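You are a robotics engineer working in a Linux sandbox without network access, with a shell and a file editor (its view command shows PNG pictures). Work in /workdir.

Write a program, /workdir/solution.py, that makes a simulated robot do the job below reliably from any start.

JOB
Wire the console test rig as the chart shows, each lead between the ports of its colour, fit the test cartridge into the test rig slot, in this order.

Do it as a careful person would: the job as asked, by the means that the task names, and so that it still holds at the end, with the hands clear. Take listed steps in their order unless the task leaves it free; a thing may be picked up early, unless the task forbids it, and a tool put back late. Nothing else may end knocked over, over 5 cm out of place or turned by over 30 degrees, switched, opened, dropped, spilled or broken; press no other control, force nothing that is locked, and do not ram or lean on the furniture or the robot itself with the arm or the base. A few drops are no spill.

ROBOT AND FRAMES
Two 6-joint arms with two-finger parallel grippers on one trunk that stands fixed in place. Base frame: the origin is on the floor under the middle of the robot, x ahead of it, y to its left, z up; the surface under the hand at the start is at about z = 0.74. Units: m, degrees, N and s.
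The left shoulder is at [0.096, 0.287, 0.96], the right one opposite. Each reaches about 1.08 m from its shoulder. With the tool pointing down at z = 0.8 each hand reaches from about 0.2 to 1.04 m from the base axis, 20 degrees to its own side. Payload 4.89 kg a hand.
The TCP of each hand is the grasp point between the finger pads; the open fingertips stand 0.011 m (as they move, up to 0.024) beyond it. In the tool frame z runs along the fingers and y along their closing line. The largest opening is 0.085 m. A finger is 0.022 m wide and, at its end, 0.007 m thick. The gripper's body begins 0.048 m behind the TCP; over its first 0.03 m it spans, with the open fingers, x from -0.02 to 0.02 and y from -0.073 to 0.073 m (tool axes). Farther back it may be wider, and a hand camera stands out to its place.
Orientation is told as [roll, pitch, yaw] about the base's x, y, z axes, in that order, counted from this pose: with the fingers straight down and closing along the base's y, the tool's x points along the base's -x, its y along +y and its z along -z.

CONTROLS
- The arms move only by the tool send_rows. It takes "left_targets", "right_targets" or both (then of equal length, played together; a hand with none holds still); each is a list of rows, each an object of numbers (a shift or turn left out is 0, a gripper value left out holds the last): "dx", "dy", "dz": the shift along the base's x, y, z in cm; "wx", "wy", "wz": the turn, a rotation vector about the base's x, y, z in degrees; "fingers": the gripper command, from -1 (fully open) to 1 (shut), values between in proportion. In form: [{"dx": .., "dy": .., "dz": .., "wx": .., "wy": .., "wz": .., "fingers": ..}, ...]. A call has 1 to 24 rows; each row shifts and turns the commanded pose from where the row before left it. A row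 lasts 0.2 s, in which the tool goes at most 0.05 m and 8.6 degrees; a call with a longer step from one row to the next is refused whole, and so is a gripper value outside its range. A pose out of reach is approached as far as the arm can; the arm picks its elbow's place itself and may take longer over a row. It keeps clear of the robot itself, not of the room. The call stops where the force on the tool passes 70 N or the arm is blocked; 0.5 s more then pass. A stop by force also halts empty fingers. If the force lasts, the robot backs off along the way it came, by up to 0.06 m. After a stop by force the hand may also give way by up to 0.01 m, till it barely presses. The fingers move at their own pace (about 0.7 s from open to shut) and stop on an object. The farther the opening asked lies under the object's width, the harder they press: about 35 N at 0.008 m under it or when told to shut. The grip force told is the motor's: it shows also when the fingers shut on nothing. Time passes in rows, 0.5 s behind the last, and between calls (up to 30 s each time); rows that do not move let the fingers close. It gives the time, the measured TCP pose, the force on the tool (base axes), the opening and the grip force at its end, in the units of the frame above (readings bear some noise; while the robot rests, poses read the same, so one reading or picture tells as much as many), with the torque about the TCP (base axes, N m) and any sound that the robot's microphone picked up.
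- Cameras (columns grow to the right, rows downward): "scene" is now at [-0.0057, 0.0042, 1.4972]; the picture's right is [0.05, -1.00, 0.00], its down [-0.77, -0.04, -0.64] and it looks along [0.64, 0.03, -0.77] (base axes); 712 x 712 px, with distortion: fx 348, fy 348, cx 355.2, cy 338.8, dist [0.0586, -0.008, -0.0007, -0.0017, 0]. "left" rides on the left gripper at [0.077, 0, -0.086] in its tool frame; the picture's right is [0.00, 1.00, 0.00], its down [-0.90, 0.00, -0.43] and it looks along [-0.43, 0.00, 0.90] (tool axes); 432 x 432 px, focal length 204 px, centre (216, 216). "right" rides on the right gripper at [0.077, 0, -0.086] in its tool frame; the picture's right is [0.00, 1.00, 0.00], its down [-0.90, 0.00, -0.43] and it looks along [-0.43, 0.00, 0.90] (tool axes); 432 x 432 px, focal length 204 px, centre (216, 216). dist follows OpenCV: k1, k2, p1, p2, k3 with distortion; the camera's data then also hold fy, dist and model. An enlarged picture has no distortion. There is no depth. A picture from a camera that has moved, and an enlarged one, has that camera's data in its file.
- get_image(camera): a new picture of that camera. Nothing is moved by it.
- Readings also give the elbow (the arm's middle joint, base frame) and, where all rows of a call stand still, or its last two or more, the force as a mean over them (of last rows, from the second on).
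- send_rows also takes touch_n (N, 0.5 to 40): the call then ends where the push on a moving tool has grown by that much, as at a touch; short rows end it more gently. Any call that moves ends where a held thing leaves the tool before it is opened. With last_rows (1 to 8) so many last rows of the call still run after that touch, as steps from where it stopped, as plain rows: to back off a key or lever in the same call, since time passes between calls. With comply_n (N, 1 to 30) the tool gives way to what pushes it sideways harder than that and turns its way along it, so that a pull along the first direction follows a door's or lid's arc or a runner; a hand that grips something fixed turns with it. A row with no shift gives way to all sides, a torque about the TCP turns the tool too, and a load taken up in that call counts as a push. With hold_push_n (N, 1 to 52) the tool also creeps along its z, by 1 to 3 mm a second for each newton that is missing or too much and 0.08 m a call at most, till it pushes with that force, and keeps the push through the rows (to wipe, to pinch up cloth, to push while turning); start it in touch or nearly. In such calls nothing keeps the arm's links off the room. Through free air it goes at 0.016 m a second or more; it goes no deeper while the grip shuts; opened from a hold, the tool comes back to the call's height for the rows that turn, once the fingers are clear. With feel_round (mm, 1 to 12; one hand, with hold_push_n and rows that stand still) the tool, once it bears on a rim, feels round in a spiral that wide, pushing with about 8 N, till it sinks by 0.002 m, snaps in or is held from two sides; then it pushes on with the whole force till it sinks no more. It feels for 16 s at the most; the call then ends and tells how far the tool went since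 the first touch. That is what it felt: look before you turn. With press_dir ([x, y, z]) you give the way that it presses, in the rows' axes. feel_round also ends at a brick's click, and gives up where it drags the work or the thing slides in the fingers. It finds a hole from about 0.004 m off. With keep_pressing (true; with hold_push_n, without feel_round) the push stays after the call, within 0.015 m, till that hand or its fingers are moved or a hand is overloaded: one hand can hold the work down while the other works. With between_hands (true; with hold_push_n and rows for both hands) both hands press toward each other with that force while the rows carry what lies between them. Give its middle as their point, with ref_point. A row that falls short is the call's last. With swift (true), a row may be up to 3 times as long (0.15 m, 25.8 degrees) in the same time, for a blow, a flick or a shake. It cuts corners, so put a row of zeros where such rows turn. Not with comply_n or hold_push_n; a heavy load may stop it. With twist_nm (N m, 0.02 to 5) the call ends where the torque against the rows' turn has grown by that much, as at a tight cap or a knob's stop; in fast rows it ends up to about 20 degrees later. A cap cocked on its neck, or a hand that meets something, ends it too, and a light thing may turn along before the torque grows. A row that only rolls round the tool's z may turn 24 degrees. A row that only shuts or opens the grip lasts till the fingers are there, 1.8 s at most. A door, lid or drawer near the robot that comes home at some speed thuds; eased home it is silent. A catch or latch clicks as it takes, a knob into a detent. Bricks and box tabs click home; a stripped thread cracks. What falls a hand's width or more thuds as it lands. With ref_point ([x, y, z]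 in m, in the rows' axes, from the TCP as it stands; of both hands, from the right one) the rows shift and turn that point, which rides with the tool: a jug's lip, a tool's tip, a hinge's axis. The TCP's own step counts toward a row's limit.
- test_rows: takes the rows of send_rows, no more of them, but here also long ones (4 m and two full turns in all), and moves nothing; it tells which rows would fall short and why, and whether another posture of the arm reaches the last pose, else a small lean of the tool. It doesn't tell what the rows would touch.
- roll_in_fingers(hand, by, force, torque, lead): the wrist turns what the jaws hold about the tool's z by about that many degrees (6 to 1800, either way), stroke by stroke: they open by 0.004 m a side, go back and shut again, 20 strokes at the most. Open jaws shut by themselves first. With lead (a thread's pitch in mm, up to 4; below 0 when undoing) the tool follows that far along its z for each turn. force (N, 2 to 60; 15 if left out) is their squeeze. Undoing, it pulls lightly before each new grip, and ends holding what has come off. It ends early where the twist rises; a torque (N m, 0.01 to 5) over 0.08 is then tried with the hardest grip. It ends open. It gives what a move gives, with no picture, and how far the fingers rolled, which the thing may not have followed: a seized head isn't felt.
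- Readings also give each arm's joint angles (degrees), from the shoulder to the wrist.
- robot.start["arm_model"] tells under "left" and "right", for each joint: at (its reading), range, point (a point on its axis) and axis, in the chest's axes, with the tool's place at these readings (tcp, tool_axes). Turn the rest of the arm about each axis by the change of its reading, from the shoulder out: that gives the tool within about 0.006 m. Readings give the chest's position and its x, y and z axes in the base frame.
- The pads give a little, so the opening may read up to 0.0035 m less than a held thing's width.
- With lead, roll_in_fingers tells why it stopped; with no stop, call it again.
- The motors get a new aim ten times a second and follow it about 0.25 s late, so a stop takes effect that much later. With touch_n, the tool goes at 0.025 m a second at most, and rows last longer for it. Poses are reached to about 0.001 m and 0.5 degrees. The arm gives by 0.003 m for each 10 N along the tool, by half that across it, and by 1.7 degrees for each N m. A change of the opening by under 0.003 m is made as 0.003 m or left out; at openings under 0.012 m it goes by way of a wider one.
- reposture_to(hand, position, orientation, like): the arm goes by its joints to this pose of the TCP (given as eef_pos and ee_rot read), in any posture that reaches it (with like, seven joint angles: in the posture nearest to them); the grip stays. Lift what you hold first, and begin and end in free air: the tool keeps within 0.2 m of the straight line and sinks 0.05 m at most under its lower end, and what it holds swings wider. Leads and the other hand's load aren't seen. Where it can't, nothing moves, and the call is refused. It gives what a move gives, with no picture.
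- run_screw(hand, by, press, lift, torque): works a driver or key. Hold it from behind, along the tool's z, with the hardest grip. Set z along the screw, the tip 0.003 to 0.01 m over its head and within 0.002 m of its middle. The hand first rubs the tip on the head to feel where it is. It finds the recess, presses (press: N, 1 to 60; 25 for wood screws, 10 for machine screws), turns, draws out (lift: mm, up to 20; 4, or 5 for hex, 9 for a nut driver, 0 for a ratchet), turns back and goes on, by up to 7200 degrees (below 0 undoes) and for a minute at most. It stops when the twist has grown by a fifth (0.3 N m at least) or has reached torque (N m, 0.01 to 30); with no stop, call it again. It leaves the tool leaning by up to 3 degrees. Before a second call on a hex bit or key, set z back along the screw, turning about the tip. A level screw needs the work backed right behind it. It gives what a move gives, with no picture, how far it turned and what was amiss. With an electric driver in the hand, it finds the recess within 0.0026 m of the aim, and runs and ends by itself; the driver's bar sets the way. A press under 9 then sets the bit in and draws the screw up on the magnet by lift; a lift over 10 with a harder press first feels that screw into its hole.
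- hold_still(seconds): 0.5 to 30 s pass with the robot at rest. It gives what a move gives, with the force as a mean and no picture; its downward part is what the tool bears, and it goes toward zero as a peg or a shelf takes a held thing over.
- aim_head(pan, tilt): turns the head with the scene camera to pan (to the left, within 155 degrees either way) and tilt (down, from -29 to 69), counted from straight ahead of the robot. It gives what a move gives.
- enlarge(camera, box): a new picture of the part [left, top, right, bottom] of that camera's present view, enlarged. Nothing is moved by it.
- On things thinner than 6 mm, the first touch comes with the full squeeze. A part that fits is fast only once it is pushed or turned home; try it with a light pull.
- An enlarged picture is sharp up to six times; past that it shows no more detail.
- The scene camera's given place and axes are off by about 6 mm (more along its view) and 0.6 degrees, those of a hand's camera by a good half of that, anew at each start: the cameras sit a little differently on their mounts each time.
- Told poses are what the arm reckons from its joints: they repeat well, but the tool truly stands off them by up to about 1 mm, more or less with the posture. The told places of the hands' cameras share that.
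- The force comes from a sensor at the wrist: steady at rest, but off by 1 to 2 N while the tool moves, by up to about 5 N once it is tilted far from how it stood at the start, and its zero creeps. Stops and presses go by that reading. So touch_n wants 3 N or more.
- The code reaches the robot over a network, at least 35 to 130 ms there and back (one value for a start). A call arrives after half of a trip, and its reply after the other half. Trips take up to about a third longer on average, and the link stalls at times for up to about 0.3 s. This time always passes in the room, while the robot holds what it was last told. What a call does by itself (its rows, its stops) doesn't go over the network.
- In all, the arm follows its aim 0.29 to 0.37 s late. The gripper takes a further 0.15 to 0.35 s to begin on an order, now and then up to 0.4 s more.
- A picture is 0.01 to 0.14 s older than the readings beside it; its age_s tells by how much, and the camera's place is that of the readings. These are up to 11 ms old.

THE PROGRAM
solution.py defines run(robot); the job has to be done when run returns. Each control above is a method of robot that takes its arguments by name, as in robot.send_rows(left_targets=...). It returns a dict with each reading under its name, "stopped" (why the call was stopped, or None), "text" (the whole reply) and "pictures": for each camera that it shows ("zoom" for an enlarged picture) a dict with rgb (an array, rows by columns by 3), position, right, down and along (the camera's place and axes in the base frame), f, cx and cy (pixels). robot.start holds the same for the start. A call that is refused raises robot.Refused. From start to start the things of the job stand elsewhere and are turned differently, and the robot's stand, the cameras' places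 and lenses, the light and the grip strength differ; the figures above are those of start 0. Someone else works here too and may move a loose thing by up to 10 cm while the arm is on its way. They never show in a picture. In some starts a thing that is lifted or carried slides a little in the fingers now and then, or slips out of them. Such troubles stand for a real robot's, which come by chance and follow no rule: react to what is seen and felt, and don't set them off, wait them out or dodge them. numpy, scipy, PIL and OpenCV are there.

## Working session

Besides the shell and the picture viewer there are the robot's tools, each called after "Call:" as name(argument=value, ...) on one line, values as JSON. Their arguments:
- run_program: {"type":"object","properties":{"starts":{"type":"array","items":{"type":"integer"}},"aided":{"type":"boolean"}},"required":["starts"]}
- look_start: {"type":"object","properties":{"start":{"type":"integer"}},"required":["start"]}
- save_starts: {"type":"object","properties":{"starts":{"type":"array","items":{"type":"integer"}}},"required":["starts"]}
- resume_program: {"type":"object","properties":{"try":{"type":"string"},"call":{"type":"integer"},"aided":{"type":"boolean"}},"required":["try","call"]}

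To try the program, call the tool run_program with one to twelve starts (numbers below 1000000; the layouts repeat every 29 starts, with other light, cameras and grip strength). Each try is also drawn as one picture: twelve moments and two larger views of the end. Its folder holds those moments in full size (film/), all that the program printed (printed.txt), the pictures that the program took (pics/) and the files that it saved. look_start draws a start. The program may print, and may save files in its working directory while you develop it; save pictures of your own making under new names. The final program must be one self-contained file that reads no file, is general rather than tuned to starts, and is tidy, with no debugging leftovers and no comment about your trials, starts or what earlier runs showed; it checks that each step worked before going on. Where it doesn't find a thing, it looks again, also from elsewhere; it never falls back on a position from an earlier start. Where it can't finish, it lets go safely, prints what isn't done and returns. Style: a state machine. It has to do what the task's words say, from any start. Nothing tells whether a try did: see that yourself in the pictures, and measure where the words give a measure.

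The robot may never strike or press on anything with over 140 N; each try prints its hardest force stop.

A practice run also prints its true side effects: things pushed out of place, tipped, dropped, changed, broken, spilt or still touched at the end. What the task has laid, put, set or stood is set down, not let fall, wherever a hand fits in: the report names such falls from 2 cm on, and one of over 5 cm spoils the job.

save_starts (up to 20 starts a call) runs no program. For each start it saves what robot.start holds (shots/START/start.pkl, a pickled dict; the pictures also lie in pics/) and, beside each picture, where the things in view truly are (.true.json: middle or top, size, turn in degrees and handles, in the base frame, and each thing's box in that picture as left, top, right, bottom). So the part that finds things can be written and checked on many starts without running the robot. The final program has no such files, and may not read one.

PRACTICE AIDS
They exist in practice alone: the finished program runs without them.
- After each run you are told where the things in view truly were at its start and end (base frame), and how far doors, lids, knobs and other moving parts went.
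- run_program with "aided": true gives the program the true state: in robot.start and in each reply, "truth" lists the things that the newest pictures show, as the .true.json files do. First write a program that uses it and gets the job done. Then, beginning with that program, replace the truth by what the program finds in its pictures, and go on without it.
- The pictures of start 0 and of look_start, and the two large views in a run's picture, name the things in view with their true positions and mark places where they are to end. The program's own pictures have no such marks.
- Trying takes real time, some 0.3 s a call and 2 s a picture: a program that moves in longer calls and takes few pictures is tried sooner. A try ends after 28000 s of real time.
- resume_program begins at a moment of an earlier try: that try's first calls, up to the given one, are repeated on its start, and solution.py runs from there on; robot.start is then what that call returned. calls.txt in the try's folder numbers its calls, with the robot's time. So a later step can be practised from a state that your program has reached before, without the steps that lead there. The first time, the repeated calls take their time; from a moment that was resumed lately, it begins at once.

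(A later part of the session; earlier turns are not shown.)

Call:
run_program(starts=[667,669,675,676,678,680,688,672,686,670,677,681], aided=true)

```text
start 667: the program ran to its end; ended at 610 s after 340 calls; force stops 0; side effects: none; picture: runs/036_start667/film.png
truly, at the start (base frame, m): patch lead middle [0.655, 0.533, 0.743]; power plug middle [0.749, 0.554, 0.746], turned -90.0 degrees; power plug middle [0.749, 0.512, 0.746], turned -90.0 degrees; patch lead middle [0.656, 0.601, 0.743]; phono plug middle [0.748, 0.622, 0.746], turned -90.0 degrees; phono plug middle [0.748, 0.58, 0.746], turned -90.0 degrees; patch lead middle [0.795, 0.581, 0.746]; phono plug middle [0.848, 0.573, 0.746], turned -125.0 degrees; phono plug middle [0.824, 0.539, 0.746], turned -125.0 degrees; patch lead middle [0.583, -0.475, 0.743]; phono plug middle [0.659, -0.417, 0.746], turned -65.0 degrees; phono plug middle [0.677, -0.455, 0.746], turned -65.0 degrees; patch lead middle [0.756, -0.552, 0.743]; monitor plug middle [0.84, -0.502, 0.746], turned -72.0 degrees; monitor plug middle [0.854, -0.542, 0.746], turned -72.0 degrees; test cartridge middle [0.818, 0.417, 0.785], turned -1.0 degrees
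truly, at the end (base frame, m): patch lead middle [0.685, 0.278, 0.762]; power plug middle [0.774, 0.323, 0.784], turned -91.0 degrees; power plug middle [0.773, 0.231, 0.783], turned -91.0 degrees; patch lead middle [0.718, 0.005, 0.763]; phono plug middle [0.769, -0.092, 0.784], turned -91.0 degrees; phono plug middle [0.771, 0.081, 0.784], turned -91.0 degrees; patch lead middle [0.712, 0.09, 0.781]; phono plug middle [0.77, -0.002, 0.784], turned -93.0 degrees; phono plug middle [0.772, 0.17, 0.783], turned 91.0 degrees; patch lead middle [0.742, 0.037, 0.778]; phono plug middle [0.769, -0.047, 0.784], turned -91.0 degrees; phono plug middle [0.771, 0.126, 0.784], turned -90.0 degrees; patch lead middle [0.679, -0.196, 0.781]; monitor plug middle [0.769, -0.259, 0.784], turned -91.0 degrees; monitor plug middle [0.771, -0.146, 0.784], turned 90.0 degrees; test cartridge middle [0.84, 0.155, 0.847], turned -91.0 degrees
Done: the rig is wired and the cartridge is fitted.
{'survey': 1, 'find_plug': 12, 'sight_plug': 10, 'take_plug': 10, 'push_plug': 12, 'unplug': 2, 'find_cartridge': 1}

start 669: the program ran to its end; ended at 599 s after 323 calls; force stops 0; side effects: none; picture: runs/036_start669/film.png
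truly, at the start (base frame, m): patch lead middle [0.597, 0.512, 0.743]; power plug middle [0.688, 0.541, 0.746], turned -85.0 degrees; power plug middle [0.692, 0.499, 0.746], turned -85.0 degrees; patch lead middle [0.606, 0.604, 0.743]; phono plug middle [0.698, 0.628, 0.746], turned -88.0 degrees; phono plug middle [0.7, 0.586, 0.746], turned -88.0 degrees; patch lead middle [0.896, 0.516, 0.743]; phono plug middle [0.991, 0.516, 0.746], turned -103.0 degrees; phono plug middle [0.982, 0.475, 0.746], turned -103.0 degrees; patch lead middle [0.551, -0.465, 0.743]; phono plug middle [0.644, -0.442, 0.746], turned -88.0 degrees; phono plug middle [0.645, -0.483, 0.746], turned -88.0 degrees; patch lead middle [0.713, -0.468, 0.743]; monitor plug middle [0.807, -0.444, 0.746], turned -118.0 degrees; monitor plug middle [0.787, -0.481, 0.746], turned -118.0 degrees; test cartridge middle [0.733, 0.428, 0.785], turned 0.0 degrees
truly, at the end (base frame, m): patch lead middle [0.599, 0.293, 0.777]; power plug middle [0.689, 0.241, 0.783], turned -90.0 degrees; power plug middle [0.689, 0.333, 0.784], turned 95.0 degrees; patch lead middle [0.63, 0.006, 0.771]; phono plug middle [0.688, 0.09, 0.784], turned 90.0 degrees; phono plug middle [0.688, -0.082, 0.784], turned -91.0 degrees; patch lead middle [0.642, 0.091, 0.762]; phono plug middle [0.688, 0.007, 0.784], turned -89.0 degrees; phono plug middle [0.689, 0.181, 0.784], turned -90.0 degrees; patch lead middle [0.609, 0.054, 0.785]; phono plug middle [0.688, -0.037, 0.783], turned -91.0 degrees; phono plug middle [0.688, 0.136, 0.783], turned 93.0 degrees; patch lead middle [0.648, -0.211, 0.762]; monitor plug middle [0.69, -0.249, 0.784], turned -90.0 degrees; monitor plug middle [0.69, -0.136, 0.784], turned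 -90.0 degrees; test cartridge middle [0.758, 0.166, 0.847], turned -91.0 degrees
Done: the rig is wired and the cartridge is fitted.
{'survey': 1, 'find_plug': 13, 'sight_plug': 10, 'take_plug': 10, 'push_plug': 12, 'unplug': 1, 'find_cartridge': 1}

start 675: the program ran to its end; ended at 495 s after 291 calls; force stops 0; side effects: none; picture: runs/036_start675/film.png
truly, at the start (base frame, m): patch lead middle [0.562, 0.526, 0.743]; power plug middle [0.653, 0.556, 0.746], turned -85.0 degrees; power plug middle [0.657, 0.514, 0.746], turned -85.0 degrees; patch lead middle [0.459, 0.616, 0.742]; phono plug middle [0.554, 0.621, 0.746], turned -100.0 degrees; phono plug middle [0.547, 0.579, 0.746], turned -100.0 degrees; patch lead middle [0.779, 0.518, 0.743]; phono plug middle [0.859, 0.568, 0.746], turned -71.0 degrees; phono plug middle [0.874, 0.529, 0.746], turned -70.0 degrees; patch lead middle [0.686, -0.512, 0.743]; phono plug middle [0.779, -0.49, 0.746], turned -89.0 degrees; phono plug middle [0.779, -0.532, 0.746], turned -89.0 degrees; patch lead middle [0.615, -0.485, 0.745]; monitor plug middle [0.712, -0.471, 0.746], turned -94.0 degrees; monitor plug middle [0.709, -0.513, 0.746], turned -96.0 degrees; test cartridge middle [0.717, 0.424, 0.785], turned -8.0 degrees
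truly, at the end (base frame, m): patch lead middle [0.567, 0.303, 0.762]; power plug middle [0.661, 0.336, 0.783], turned -98.0 degrees; power plug middle [0.648, 0.245, 0.783], turned -98.0 degrees; patch lead middle [0.537, 0.022, 0.763]; phono plug middle [0.626, 0.096, 0.784], turned -98.0 degrees; phono plug middle [0.602, -0.074, 0.784], turned -99.0 degrees; patch lead middle [0.545, 0.106, 0.773]; phono plug middle [0.639, 0.185, 0.784], turned -97.0 degrees; phono plug middle [0.614, 0.015, 0.784], turned -99.0 degrees; patch lead middle [0.547, 0.076, 0.77]; phono plug middle [0.608, -0.03, 0.784], turned -100.0 degrees; phono plug middle [0.633, 0.141, 0.784], turned 82.0 degrees; patch lead middle [0.5, -0.173, 0.762]; monitor plug middle [0.596, -0.129, 0.784], turned -98.0 degrees; monitor plug middle [0.58, -0.24, 0.784], turned -98.0 degrees; test cartridge middle [0.705, 0.161, 0.847], turned -99.0 degrees
Done: the rig is wired and the cartridge is fitted.
{'survey': 1, 'find_plug': 10, 'sight_plug': 10, 'take_plug': 10, 'push_plug': 11, 'find_cartridge': 1}

start 676: the program ran to its end; ended at 493 s after 282 calls; force stops 0; side effects: none; picture: runs/036_start676/film.png
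truly, at the start (base frame, m): patch lead middle [0.518, 0.452, 0.745]; power plug middle [0.608, 0.483, 0.746], turned -86.0 degrees; power plug middle [0.611, 0.441, 0.746], turned -86.0 degrees; patch lead middle [0.444, 0.469, 0.743]; phono plug middle [0.539, 0.475, 0.746], turned -99.0 degrees; phono plug middle [0.533, 0.434, 0.746], turned -99.0 degrees; patch lead middle [0.791, 0.382, 0.743]; phono plug middle [0.873, 0.411, 0.746], turned -69.0 degrees; phono plug middle [0.888, 0.372, 0.746], turned -69.0 degrees; patch lead middle [0.527, -0.549, 0.743]; phono plug middle [0.622, -0.538, 0.746], turned -96.0 degrees; phono plug middle [0.617, -0.58, 0.746], turned -97.0 degrees; patch lead middle [0.587, -0.578, 0.744]; monitor plug middle [0.685, -0.586, 0.746], turned -108.0 degrees; monitor plug middle [0.672, -0.626, 0.746], turned -107.0 degrees; test cartridge middle [0.663, 0.334, 0.785], turned -6.0 degrees
truly, at the end (base frame, m): patch lead middle [0.519, 0.205, 0.762]; power plug middle [0.61, 0.244, 0.784], turned -95.0 degrees; power plug middle [0.601, 0.153, 0.784], turned -96.0 degrees; patch lead middle [0.498, -0.074, 0.762]; phono plug middle [0.585, 0.003, 0.784], turned -95.0 degrees; phono plug middle [0.567, -0.168, 0.784], turned -97.0 degrees; patch lead middle [0.521, 0.012, 0.773]; phono plug middle [0.576, -0.079, 0.784], turned -97.0 degrees; phono plug middle [0.594, 0.093, 0.784], turned -94.0 degrees; patch lead middle [0.536, -0.031, 0.774]; phono plug middle [0.571, -0.124, 0.783], turned -96.0 degrees; phono plug middle [0.589, 0.049, 0.783], turned -97.0 degrees; patch lead middle [0.52, -0.259, 0.764]; monitor plug middle [0.551, -0.335, 0.784], turned -96.0 degrees; monitor plug middle [0.563, -0.222, 0.784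], turned -96.0 degrees; test cartridge middle [0.661, 0.071, 0.847], turned -96.0 degrees
Done: the rig is wired and the cartridge is fitted.
{'survey': 1, 'find_plug': 11, 'sight_plug': 10, 'take_plug': 10, 'push_plug': 10, 'find_cartridge': 1}

start 678: the program ran to its end; ended at 599 s after 326 calls; force stops 0; side effects: none; picture: runs/036_start678/film.png
truly, at the start (base frame, m): patch lead middle [0.478, 0.557, 0.745]; power plug middle [0.559, 0.62, 0.746], turned -62.0 degrees; power plug middle [0.574, 0.555, 0.746], turned -75.0 degrees; patch lead middle [0.545, 0.613, 0.743]; phono plug middle [0.638, 0.629, 0.746], turned -94.0 degrees; phono plug middle [0.637, 0.587, 0.746], turned -91.0 degrees; patch lead middle [0.771, 0.462, 0.747]; phono plug middle [0.821, 0.459, 0.746], turned -60.0 degrees; phono plug middle [0.842, 0.423, 0.746], turned -60.0 degrees; patch lead middle [0.454, -0.459, 0.743]; phono plug middle [0.541, -0.419, 0.746], turned -75.0 degrees; phono plug middle [0.548, -0.459, 0.746], turned -80.0 degrees; patch lead middle [0.465, -0.523, 0.743]; monitor plug middle [0.561, -0.511, 0.746], turned -94.0 degrees; monitor plug middle [0.559, -0.552, 0.746], turned -95.0 degrees; test cartridge middle [0.666, 0.445, 0.785], turned -4.0 degrees
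truly, at the end (base frame, m): patch lead middle [0.525, 0.313, 0.763]; power plug middle [0.617, 0.353, 0.784], turned -93.0 degrees; power plug middle [0.611, 0.262, 0.784], turned -94.0 degrees; patch lead middle [0.517, 0.031, 0.764]; phono plug middle [0.601, 0.111, 0.784], turned -93.0 degrees; phono plug middle [0.59, -0.06, 0.784], turned -95.0 degrees; patch lead middle [0.575, 0.131, 0.799]; phono plug middle [0.596, 0.029, 0.784], turned -94.0 degrees; phono plug middle [0.607, 0.201, 0.784], turned -93.0 degrees; patch lead middle [0.573, 0.076, 0.792]; phono plug middle [0.593, -0.016, 0.784], turned -94.0 degrees; phono plug middle [0.604, 0.157, 0.783], turned 137.0 degrees; patch lead middle [0.546, -0.154, 0.761]; monitor plug middle [0.582, -0.228, 0.784], turned -94.0 degrees; monitor plug middle [0.589, -0.115, 0.784], turned -94.0 degrees; test cartridge middle [0.674, 0.182, 0.847], turned -93.0 degrees
Done: the rig is wired and the cartridge is fitted.
{'survey': 1, 'find_plug': 12, 'sight_plug': 11, 'take_plug': 11, 'push_plug': 13, 'put_down': 1, 'find_cartridge': 1}

start 680: the program ran to its end; ended at 503 s after 282 calls; force stops 0; side effects: none; picture: runs/036_start680/film.png
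truly, at the start (base frame, m): patch lead middle [0.533, 0.498, 0.743]; power plug middle [0.629, 0.502, 0.746], turned -100.0 degrees; power plug middle [0.621, 0.46, 0.746], turned -100.0 degrees; patch lead middle [0.538, 0.556, 0.743]; phono plug middle [0.631, 0.578, 0.746], turned -90.0 degrees; phono plug middle [0.631, 0.536, 0.746], turned -90.0 degrees; patch lead middle [0.799, 0.467, 0.743]; phono plug middle [0.879, 0.515, 0.746], turned -69.0 degrees; phono plug middle [0.895, 0.475, 0.746], turned -69.0 degrees; patch lead middle [0.566, -0.544, 0.743]; phono plug middle [0.655, -0.509, 0.746], turned -81.0 degrees; phono plug middle [0.661, -0.551, 0.746], turned -81.0 degrees; patch lead middle [0.642, -0.539, 0.744]; monitor plug middle [0.739, -0.514, 0.746], turned -99.0 degrees; monitor plug middle [0.733, -0.555, 0.746], turned -99.0 degrees; test cartridge middle [0.687, 0.392, 0.785], turned 2.0 degrees
truly, at the end (base frame, m): patch lead middle [0.561, 0.246, 0.762]; power plug middle [0.648, 0.295, 0.784], turned -88.0 degrees; power plug middle [0.651, 0.203, 0.783], turned -89.0 degrees; patch lead middle [0.582, -0.035, 0.763]; phono plug middle [0.657, 0.053, 0.784], turned -87.0 degrees; phono plug middle [0.663, -0.119, 0.784], turned -89.0 degrees; patch lead middle [0.577, 0.054, 0.766]; phono plug middle [0.653, 0.143, 0.784], turned -87.0 degrees; phono plug middle [0.66, -0.029, 0.784], turned -89.0 degrees; patch lead middle [0.617, 0.006, 0.79]; phono plug middle [0.662, -0.075, 0.783], turned -88.0 degrees; phono plug middle [0.655, 0.098, 0.784], turned -90.0 degrees; patch lead middle [0.582, -0.223, 0.772]; monitor plug middle [0.672, -0.286, 0.784], turned -88.0 degrees; monitor plug middle [0.668, -0.173, 0.784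], turned 93.0 degrees; test cartridge middle [0.723, 0.131, 0.847], turned -88.0 degrees
Done: the rig is wired and the cartridge is fitted.
{'survey': 1, 'find_plug': 10, 'sight_plug': 10, 'take_plug': 10, 'push_plug': 10, 'find_cartridge': 1}

start 688: the program ran to its end; ended at 474 s after 282 calls; force stops 0; side effects: none; picture: runs/036_start688/film.png
truly, at the start (base frame, m): patch lead middle [0.443, 0.415, 0.743]; power plug middle [0.533, 0.448, 0.746], turned -83.0 degrees; power plug middle [0.538, 0.406, 0.746], turned -83.0 degrees; patch lead middle [0.332, 0.491, 0.74]; phono plug middle [0.424, 0.515, 0.746], turned -88.0 degrees; phono plug middle [0.426, 0.473, 0.746], turned -88.0 degrees; patch lead middle [0.588, 0.451, 0.743]; phono plug middle [0.667, 0.485, 0.746], turned -80.0 degrees; phono plug middle [0.674, 0.443, 0.746], turned -80.0 degrees; patch lead middle [0.42, -0.533, 0.743]; phono plug middle [0.515, -0.528, 0.746], turned -100.0 degrees; phono plug middle [0.508, -0.569, 0.746], turned -100.0 degrees; patch lead middle [0.535, -0.521, 0.743]; monitor plug middle [0.633, -0.52, 0.746], turned -101.0 degrees; monitor plug middle [0.624, -0.561, 0.746], turned -101.0 degrees; test cartridge middle [0.583, 0.334, 0.785], turned 1.0 degrees
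truly, at the end (base frame, m): patch lead middle [0.454, 0.196, 0.772]; power plug middle [0.545, 0.146, 0.783], turned -89.0 degrees; power plug middle [0.543, 0.238, 0.784], turned 92.0 degrees; patch lead middle [0.485, -0.092, 0.773]; phono plug middle [0.553, -0.177, 0.784], turned -90.0 degrees; phono plug middle [0.548, -0.005, 0.784], turned -87.0 degrees; patch lead middle [0.472, -0.003, 0.768]; phono plug middle [0.546, 0.085, 0.784], turned -87.0 degrees; phono plug middle [0.55, -0.087, 0.784], turned -90.0 degrees; patch lead middle [0.47, -0.048, 0.762]; phono plug middle [0.547, 0.04, 0.783], turned -87.0 degrees; phono plug middle [0.552, -0.132, 0.784], turned -89.0 degrees; patch lead middle [0.466, -0.295, 0.781]; monitor plug middle [0.559, -0.344, 0.784], turned 90.0 degrees; monitor plug middle [0.557, -0.231, 0.784], turned -89.0 degrees; test cartridge middle [0.615, 0.072, 0.847], turned -89.0 degrees
Done: the rig is wired and the cartridge is fitted.
{'survey': 1, 'find_plug': 11, 'sight_plug': 10, 'take_plug': 10, 'push_plug': 10, 'find_cartridge': 1}

start 672: the program ran to its end; ended at 479 s after 280 calls; force stops 0; side effects: none; picture: runs/036_start672/film.png
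truly, at the start (base frame, m): patch lead middle [0.498, 0.421, 0.743]; power plug middle [0.566, 0.489, 0.746], turned -58.0 degrees; power plug middle [0.588, 0.453, 0.746], turned -58.0 degrees; patch lead middle [0.456, 0.551, 0.743]; phono plug middle [0.548, 0.572, 0.746], turned -90.0 degrees; phono plug middle [0.548, 0.53, 0.746], turned -90.0 degrees; patch lead middle [0.671, 0.418, 0.743]; phono plug middle [0.753, 0.437, 0.746], turned -71.0 degrees; phono plug middle [0.767, 0.398, 0.746], turned -71.0 degrees; patch lead middle [0.402, -0.518, 0.743]; phono plug middle [0.491, -0.484, 0.746], turned -82.0 degrees; phono plug middle [0.498, -0.529, 0.747], turned -83.0 degrees; patch lead middle [0.54, -0.535, 0.743]; monitor plug middle [0.636, -0.519, 0.746], turned -92.0 degrees; monitor plug middle [0.634, -0.561, 0.746], turned -92.0 degrees; test cartridge middle [0.587, 0.363, 0.785], turned 0.0 degrees
truly, at the end (base frame, m): patch lead middle [0.455, 0.222, 0.762]; power plug middle [0.543, 0.268, 0.784], turned -91.0 degrees; power plug middle [0.543, 0.176, 0.783], turned -90.0 degrees; patch lead middle [0.464, -0.06, 0.763]; phono plug middle [0.542, 0.026, 0.784], turned -90.0 degrees; phono plug middle [0.542, -0.147, 0.784], turned -91.0 degrees; patch lead middle [0.463, 0.037, 0.772]; phono plug middle [0.543, 0.116, 0.784], turned -89.0 degrees; phono plug middle [0.542, -0.057, 0.784], turned -91.0 degrees; patch lead middle [0.462, -0.011, 0.773]; phono plug middle [0.542, -0.102, 0.784], turned -91.0 degrees; phono plug middle [0.543, 0.071, 0.784], turned 90.0 degrees; patch lead middle [0.454, -0.251, 0.777]; monitor plug middle [0.544, -0.314, 0.784], turned -90.0 degrees; monitor plug middle [0.544, -0.201, 0.784],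 turned 90.0 degrees; test cartridge middle [0.611, 0.101, 0.847], turned -90.0 degrees
Done: the rig is wired and the cartridge is fitted.
{'survey': 1, 'find_plug': 10, 'sight_plug': 10, 'take_plug': 10, 'push_plug': 10, 'find_cartridge': 1}

start 686: the program ran to its end; ended at 498 s after 282 calls; force stops 0; side effects: none; picture: runs/036_start686/film.png
truly, at the start (base frame, m): patch lead middle [0.609, 0.481, 0.743]; power plug middle [0.701, 0.507, 0.746], turned -87.0 degrees; power plug middle [0.703, 0.465, 0.746], turned -87.0 degrees; patch lead middle [0.507, 0.566, 0.742]; phono plug middle [0.602, 0.572, 0.746], turned -99.0 degrees; phono plug middle [0.596, 0.531, 0.746], turned -98.0 degrees; patch lead middle [0.879, 0.478, 0.743]; phono plug middle [0.97, 0.505, 0.746], turned -86.0 degrees; phono plug middle [0.973, 0.463, 0.746], turned -86.0 degrees; patch lead middle [0.617, -0.54, 0.743]; phono plug middle [0.696, -0.486, 0.746], turned -69.0 degrees; phono plug middle [0.712, -0.525, 0.746], turned -69.0 degrees; patch lead middle [0.716, -0.582, 0.743]; monitor plug middle [0.812, -0.564, 0.746], turned -92.0 degrees; monitor plug middle [0.811, -0.606, 0.746], turned -92.0 degrees; test cartridge middle [0.752, 0.379, 0.785], turned -4.0 degrees
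truly, at the end (base frame, m): patch lead middle [0.609, 0.248, 0.761]; power plug middle [0.7, 0.288, 0.783], turned -95.0 degrees; power plug middle [0.694, 0.196, 0.784], turned -95.0 degrees; patch lead middle [0.598, -0.033, 0.763]; phono plug middle [0.683, 0.046, 0.784], turned -94.0 degrees; phono plug middle [0.669, -0.125, 0.784], turned -96.0 degrees; patch lead middle [0.602, 0.051, 0.771]; phono plug middle [0.69, 0.136, 0.784], turned -93.0 degrees; phono plug middle [0.676, -0.036, 0.784], turned -95.0 degrees; patch lead middle [0.603, 0.019, 0.774]; phono plug middle [0.673, -0.081, 0.784], turned -96.0 degrees; phono plug middle [0.686, 0.091, 0.784], turned 88.0 degrees; patch lead middle [0.574, -0.223, 0.779]; monitor plug middle [0.659, -0.292, 0.784], turned -95.0 degrees; monitor plug middle [0.668, -0.18, 0.784], turned 86.0 degrees; test cartridge middle [0.757, 0.116, 0.847], turned -94.0 degrees
Done: the rig is wired and the cartridge is fitted.
{'survey': 1, 'find_plug': 10, 'sight_plug': 10, 'take_plug': 10, 'push_plug': 10, 'find_cartridge': 1}

start 670: the program ran to its end; ended at 554 s after 303 calls; force stops 0; side effects: none; picture: runs/036_start670/film.png
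truly, at the start (base frame, m): patch lead middle [0.438, 0.438, 0.743]; power plug middle [0.534, 0.436, 0.746], turned -104.0 degrees; power plug middle [0.524, 0.395, 0.746], turned -104.0 degrees; patch lead middle [0.497, 0.507, 0.743]; phono plug middle [0.59, 0.526, 0.746], turned -92.0 degrees; phono plug middle [0.589, 0.484, 0.746], turned -92.0 degrees; patch lead middle [0.742, 0.358, 0.746]; phono plug middle [0.793, 0.338, 0.746], turned -79.0 degrees; phono plug middle [0.8, 0.297, 0.746], turned -79.0 degrees; patch lead middle [0.485, -0.556, 0.743]; phono plug middle [0.575, -0.524, 0.746], turned -83.0 degrees; phono plug middle [0.58, -0.566, 0.746], turned -83.0 degrees; patch lead middle [0.628, -0.609, 0.743]; monitor plug middle [0.704, -0.548, 0.746], turned -64.0 degrees; monitor plug middle [0.723, -0.586, 0.746], turned -64.0 degrees; test cartridge middle [0.641, 0.339, 0.785], turned 1.0 degrees
truly, at the end (base frame, m): patch lead middle [0.513, 0.196, 0.762]; power plug middle [0.6, 0.243, 0.784], turned -89.0 degrees; power plug middle [0.602, 0.152, 0.783], turned -89.0 degrees; patch lead middle [0.53, -0.086, 0.762]; phono plug middle [0.606, 0.001, 0.784], turned -88.0 degrees; phono plug middle [0.609, -0.171, 0.784], turned -90.0 degrees; patch lead middle [0.531, 0.013, 0.766]; phono plug middle [0.604, 0.091, 0.784], turned -88.0 degrees; phono plug middle [0.607, -0.081, 0.784], turned -89.0 degrees; patch lead middle [0.568, -0.04, 0.774]; phono plug middle [0.608, -0.126, 0.784], turned -89.0 degrees; phono plug middle [0.604, 0.047, 0.783], turned -92.0 degrees; patch lead middle [0.545, -0.268, 0.775]; monitor plug middle [0.616, -0.338, 0.784], turned -89.0 degrees; monitor plug middle [0.613, -0.225, 0.784], turned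 -89.0 degrees; test cartridge middle [0.673, 0.078, 0.847], turned -89.0 degrees
Done: the rig is wired and the cartridge is fitted.
{'survey': 1, 'find_plug': 10, 'sight_plug': 10, 'take_plug': 10, 'push_plug': 11, 'find_cartridge': 1}

start 677: the program ran to its end; ended at 557 s after 315 calls; force stops 0; side effects: none; picture: runs/036_start677/film.png
truly, at the start (base frame, m): patch lead middle [0.603, 0.562, 0.743]; power plug middle [0.694, 0.596, 0.746], turned -87.0 degrees; power plug middle [0.696, 0.554, 0.746], turned -87.0 degrees; patch lead middle [0.451, 0.624, 0.743]; phono plug middle [0.546, 0.619, 0.746], turned -105.0 degrees; phono plug middle [0.534, 0.579, 0.746], turned -105.0 degrees; patch lead middle [0.76, 0.45, 0.751]; phono plug middle [0.84, 0.498, 0.746], turned -72.0 degrees; phono plug middle [0.853, 0.458, 0.746], turned -72.0 degrees; patch lead middle [0.489, -0.434, 0.743]; phono plug middle [0.583, -0.418, 0.746], turned -93.0 degrees; phono plug middle [0.581, -0.46, 0.746], turned -93.0 degrees; patch lead middle [0.578, -0.505, 0.743]; monitor plug middle [0.675, -0.493, 0.746], turned -95.0 degrees; monitor plug middle [0.672, -0.535, 0.746], turned -95.0 degrees; test cartridge middle [0.659, 0.431, 0.785], turned -4.0 degrees
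truly, at the end (base frame, m): patch lead middle [0.517, 0.296, 0.762]; power plug middle [0.609, 0.339, 0.784], turned -94.0 degrees; power plug middle [0.602, 0.247, 0.783], turned -94.0 degrees; patch lead middle [0.506, 0.018, 0.763]; phono plug middle [0.59, 0.098, 0.784], turned -93.0 degrees; phono plug middle [0.577, -0.074, 0.784], turned -96.0 degrees; patch lead middle [0.511, 0.106, 0.767]; phono plug middle [0.597, 0.187, 0.784], turned -93.0 degrees; phono plug middle [0.584, 0.015, 0.784], turned -95.0 degrees; patch lead middle [0.508, 0.062, 0.764]; phono plug middle [0.594, 0.142, 0.783], turned -93.0 degrees; phono plug middle [0.581, -0.029, 0.784], turned -95.0 degrees; patch lead middle [0.482, -0.172, 0.778]; monitor plug middle [0.567, -0.241, 0.784], turned -95.0 degrees; monitor plug middle [0.576, -0.129, 0.784], turned 86.0 degrees; test cartridge middle [0.665, 0.168, 0.847], turned -94.0 degrees
Done: the rig is wired and the cartridge is fitted.
{'survey': 1, 'find_plug': 10, 'sight_plug': 10, 'take_plug': 10, 'push_plug': 12, 'find_cartridge': 2}

start 681: the program ran to its end; ended at 637 s after 366 calls; force stops 0; side effects: none; picture: runs/036_start681/film.png
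truly, at the start (base frame, m): patch lead middle [0.52, 0.381, 0.743]; power plug middle [0.598, 0.435, 0.746], turned -68.0 degrees; power plug middle [0.614, 0.396, 0.746], turned -68.0 degrees; patch lead middle [0.494, 0.511, 0.743]; phono plug middle [0.588, 0.526, 0.746], turned -94.0 degrees; phono plug middle [0.585, 0.484, 0.746], turned -94.0 degrees; patch lead middle [0.756, 0.505, 0.743]; phono plug middle [0.85, 0.491, 0.746], turned -111.0 degrees; phono plug middle [0.836, 0.452, 0.746], turned -111.0 degrees; patch lead middle [0.542, -0.585, 0.743]; phono plug middle [0.628, -0.542, 0.746], turned -76.0 degrees; phono plug middle [0.638, -0.583, 0.746], turned -76.0 degrees; patch lead middle [0.64, -0.541, 0.743]; monitor plug middle [0.727, -0.586, 0.746], turned -105.0 degrees; test cartridge middle [0.619, 0.318, 0.785], turned 2.0 degrees; test rig slot middle [0.651, 0.056, 0.823], turned -88.0 degrees
truly, at the end (base frame, m): patch lead middle [0.489, 0.177, 0.776]; power plug middle [0.581, 0.13, 0.784], turned -88.0 degrees; power plug middle [0.579, 0.221, 0.784], turned 90.0 degrees; patch lead middle [0.52, -0.108, 0.775]; phono plug middle [0.59, -0.193, 0.784], turned -90.0 degrees; phono plug middle [0.585, -0.021, 0.784], turned -87.0 degrees; patch lead middle [0.504, -0.019, 0.766]; phono plug middle [0.582, 0.069, 0.784], turned -87.0 degrees; phono plug middle [0.587, -0.103, 0.784], turned -91.0 degrees; patch lead middle [0.507, -0.065, 0.762]; phono plug middle [0.584, 0.024, 0.783], turned -87.0 degrees; phono plug middle [0.588, -0.148, 0.784], turned -90.0 degrees; patch lead middle [0.504, -0.311, 0.781]; monitor plug middle [0.597, -0.36, 0.784], turned 91.0 degrees; monitor plug middle [0.593, -0.247, 0.784],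 turned -88.0 degrees; test cartridge middle [0.652, 0.056, 0.847], turned -89.0 degrees
Done: the rig is wired and the cartridge is fitted.
{'survey': 1, 'find_plug': 12, 'sight_plug': 10, 'take_plug': 10, 'push_plug': 17, 'unplug': 1, 'find_cartridge': 1}
```

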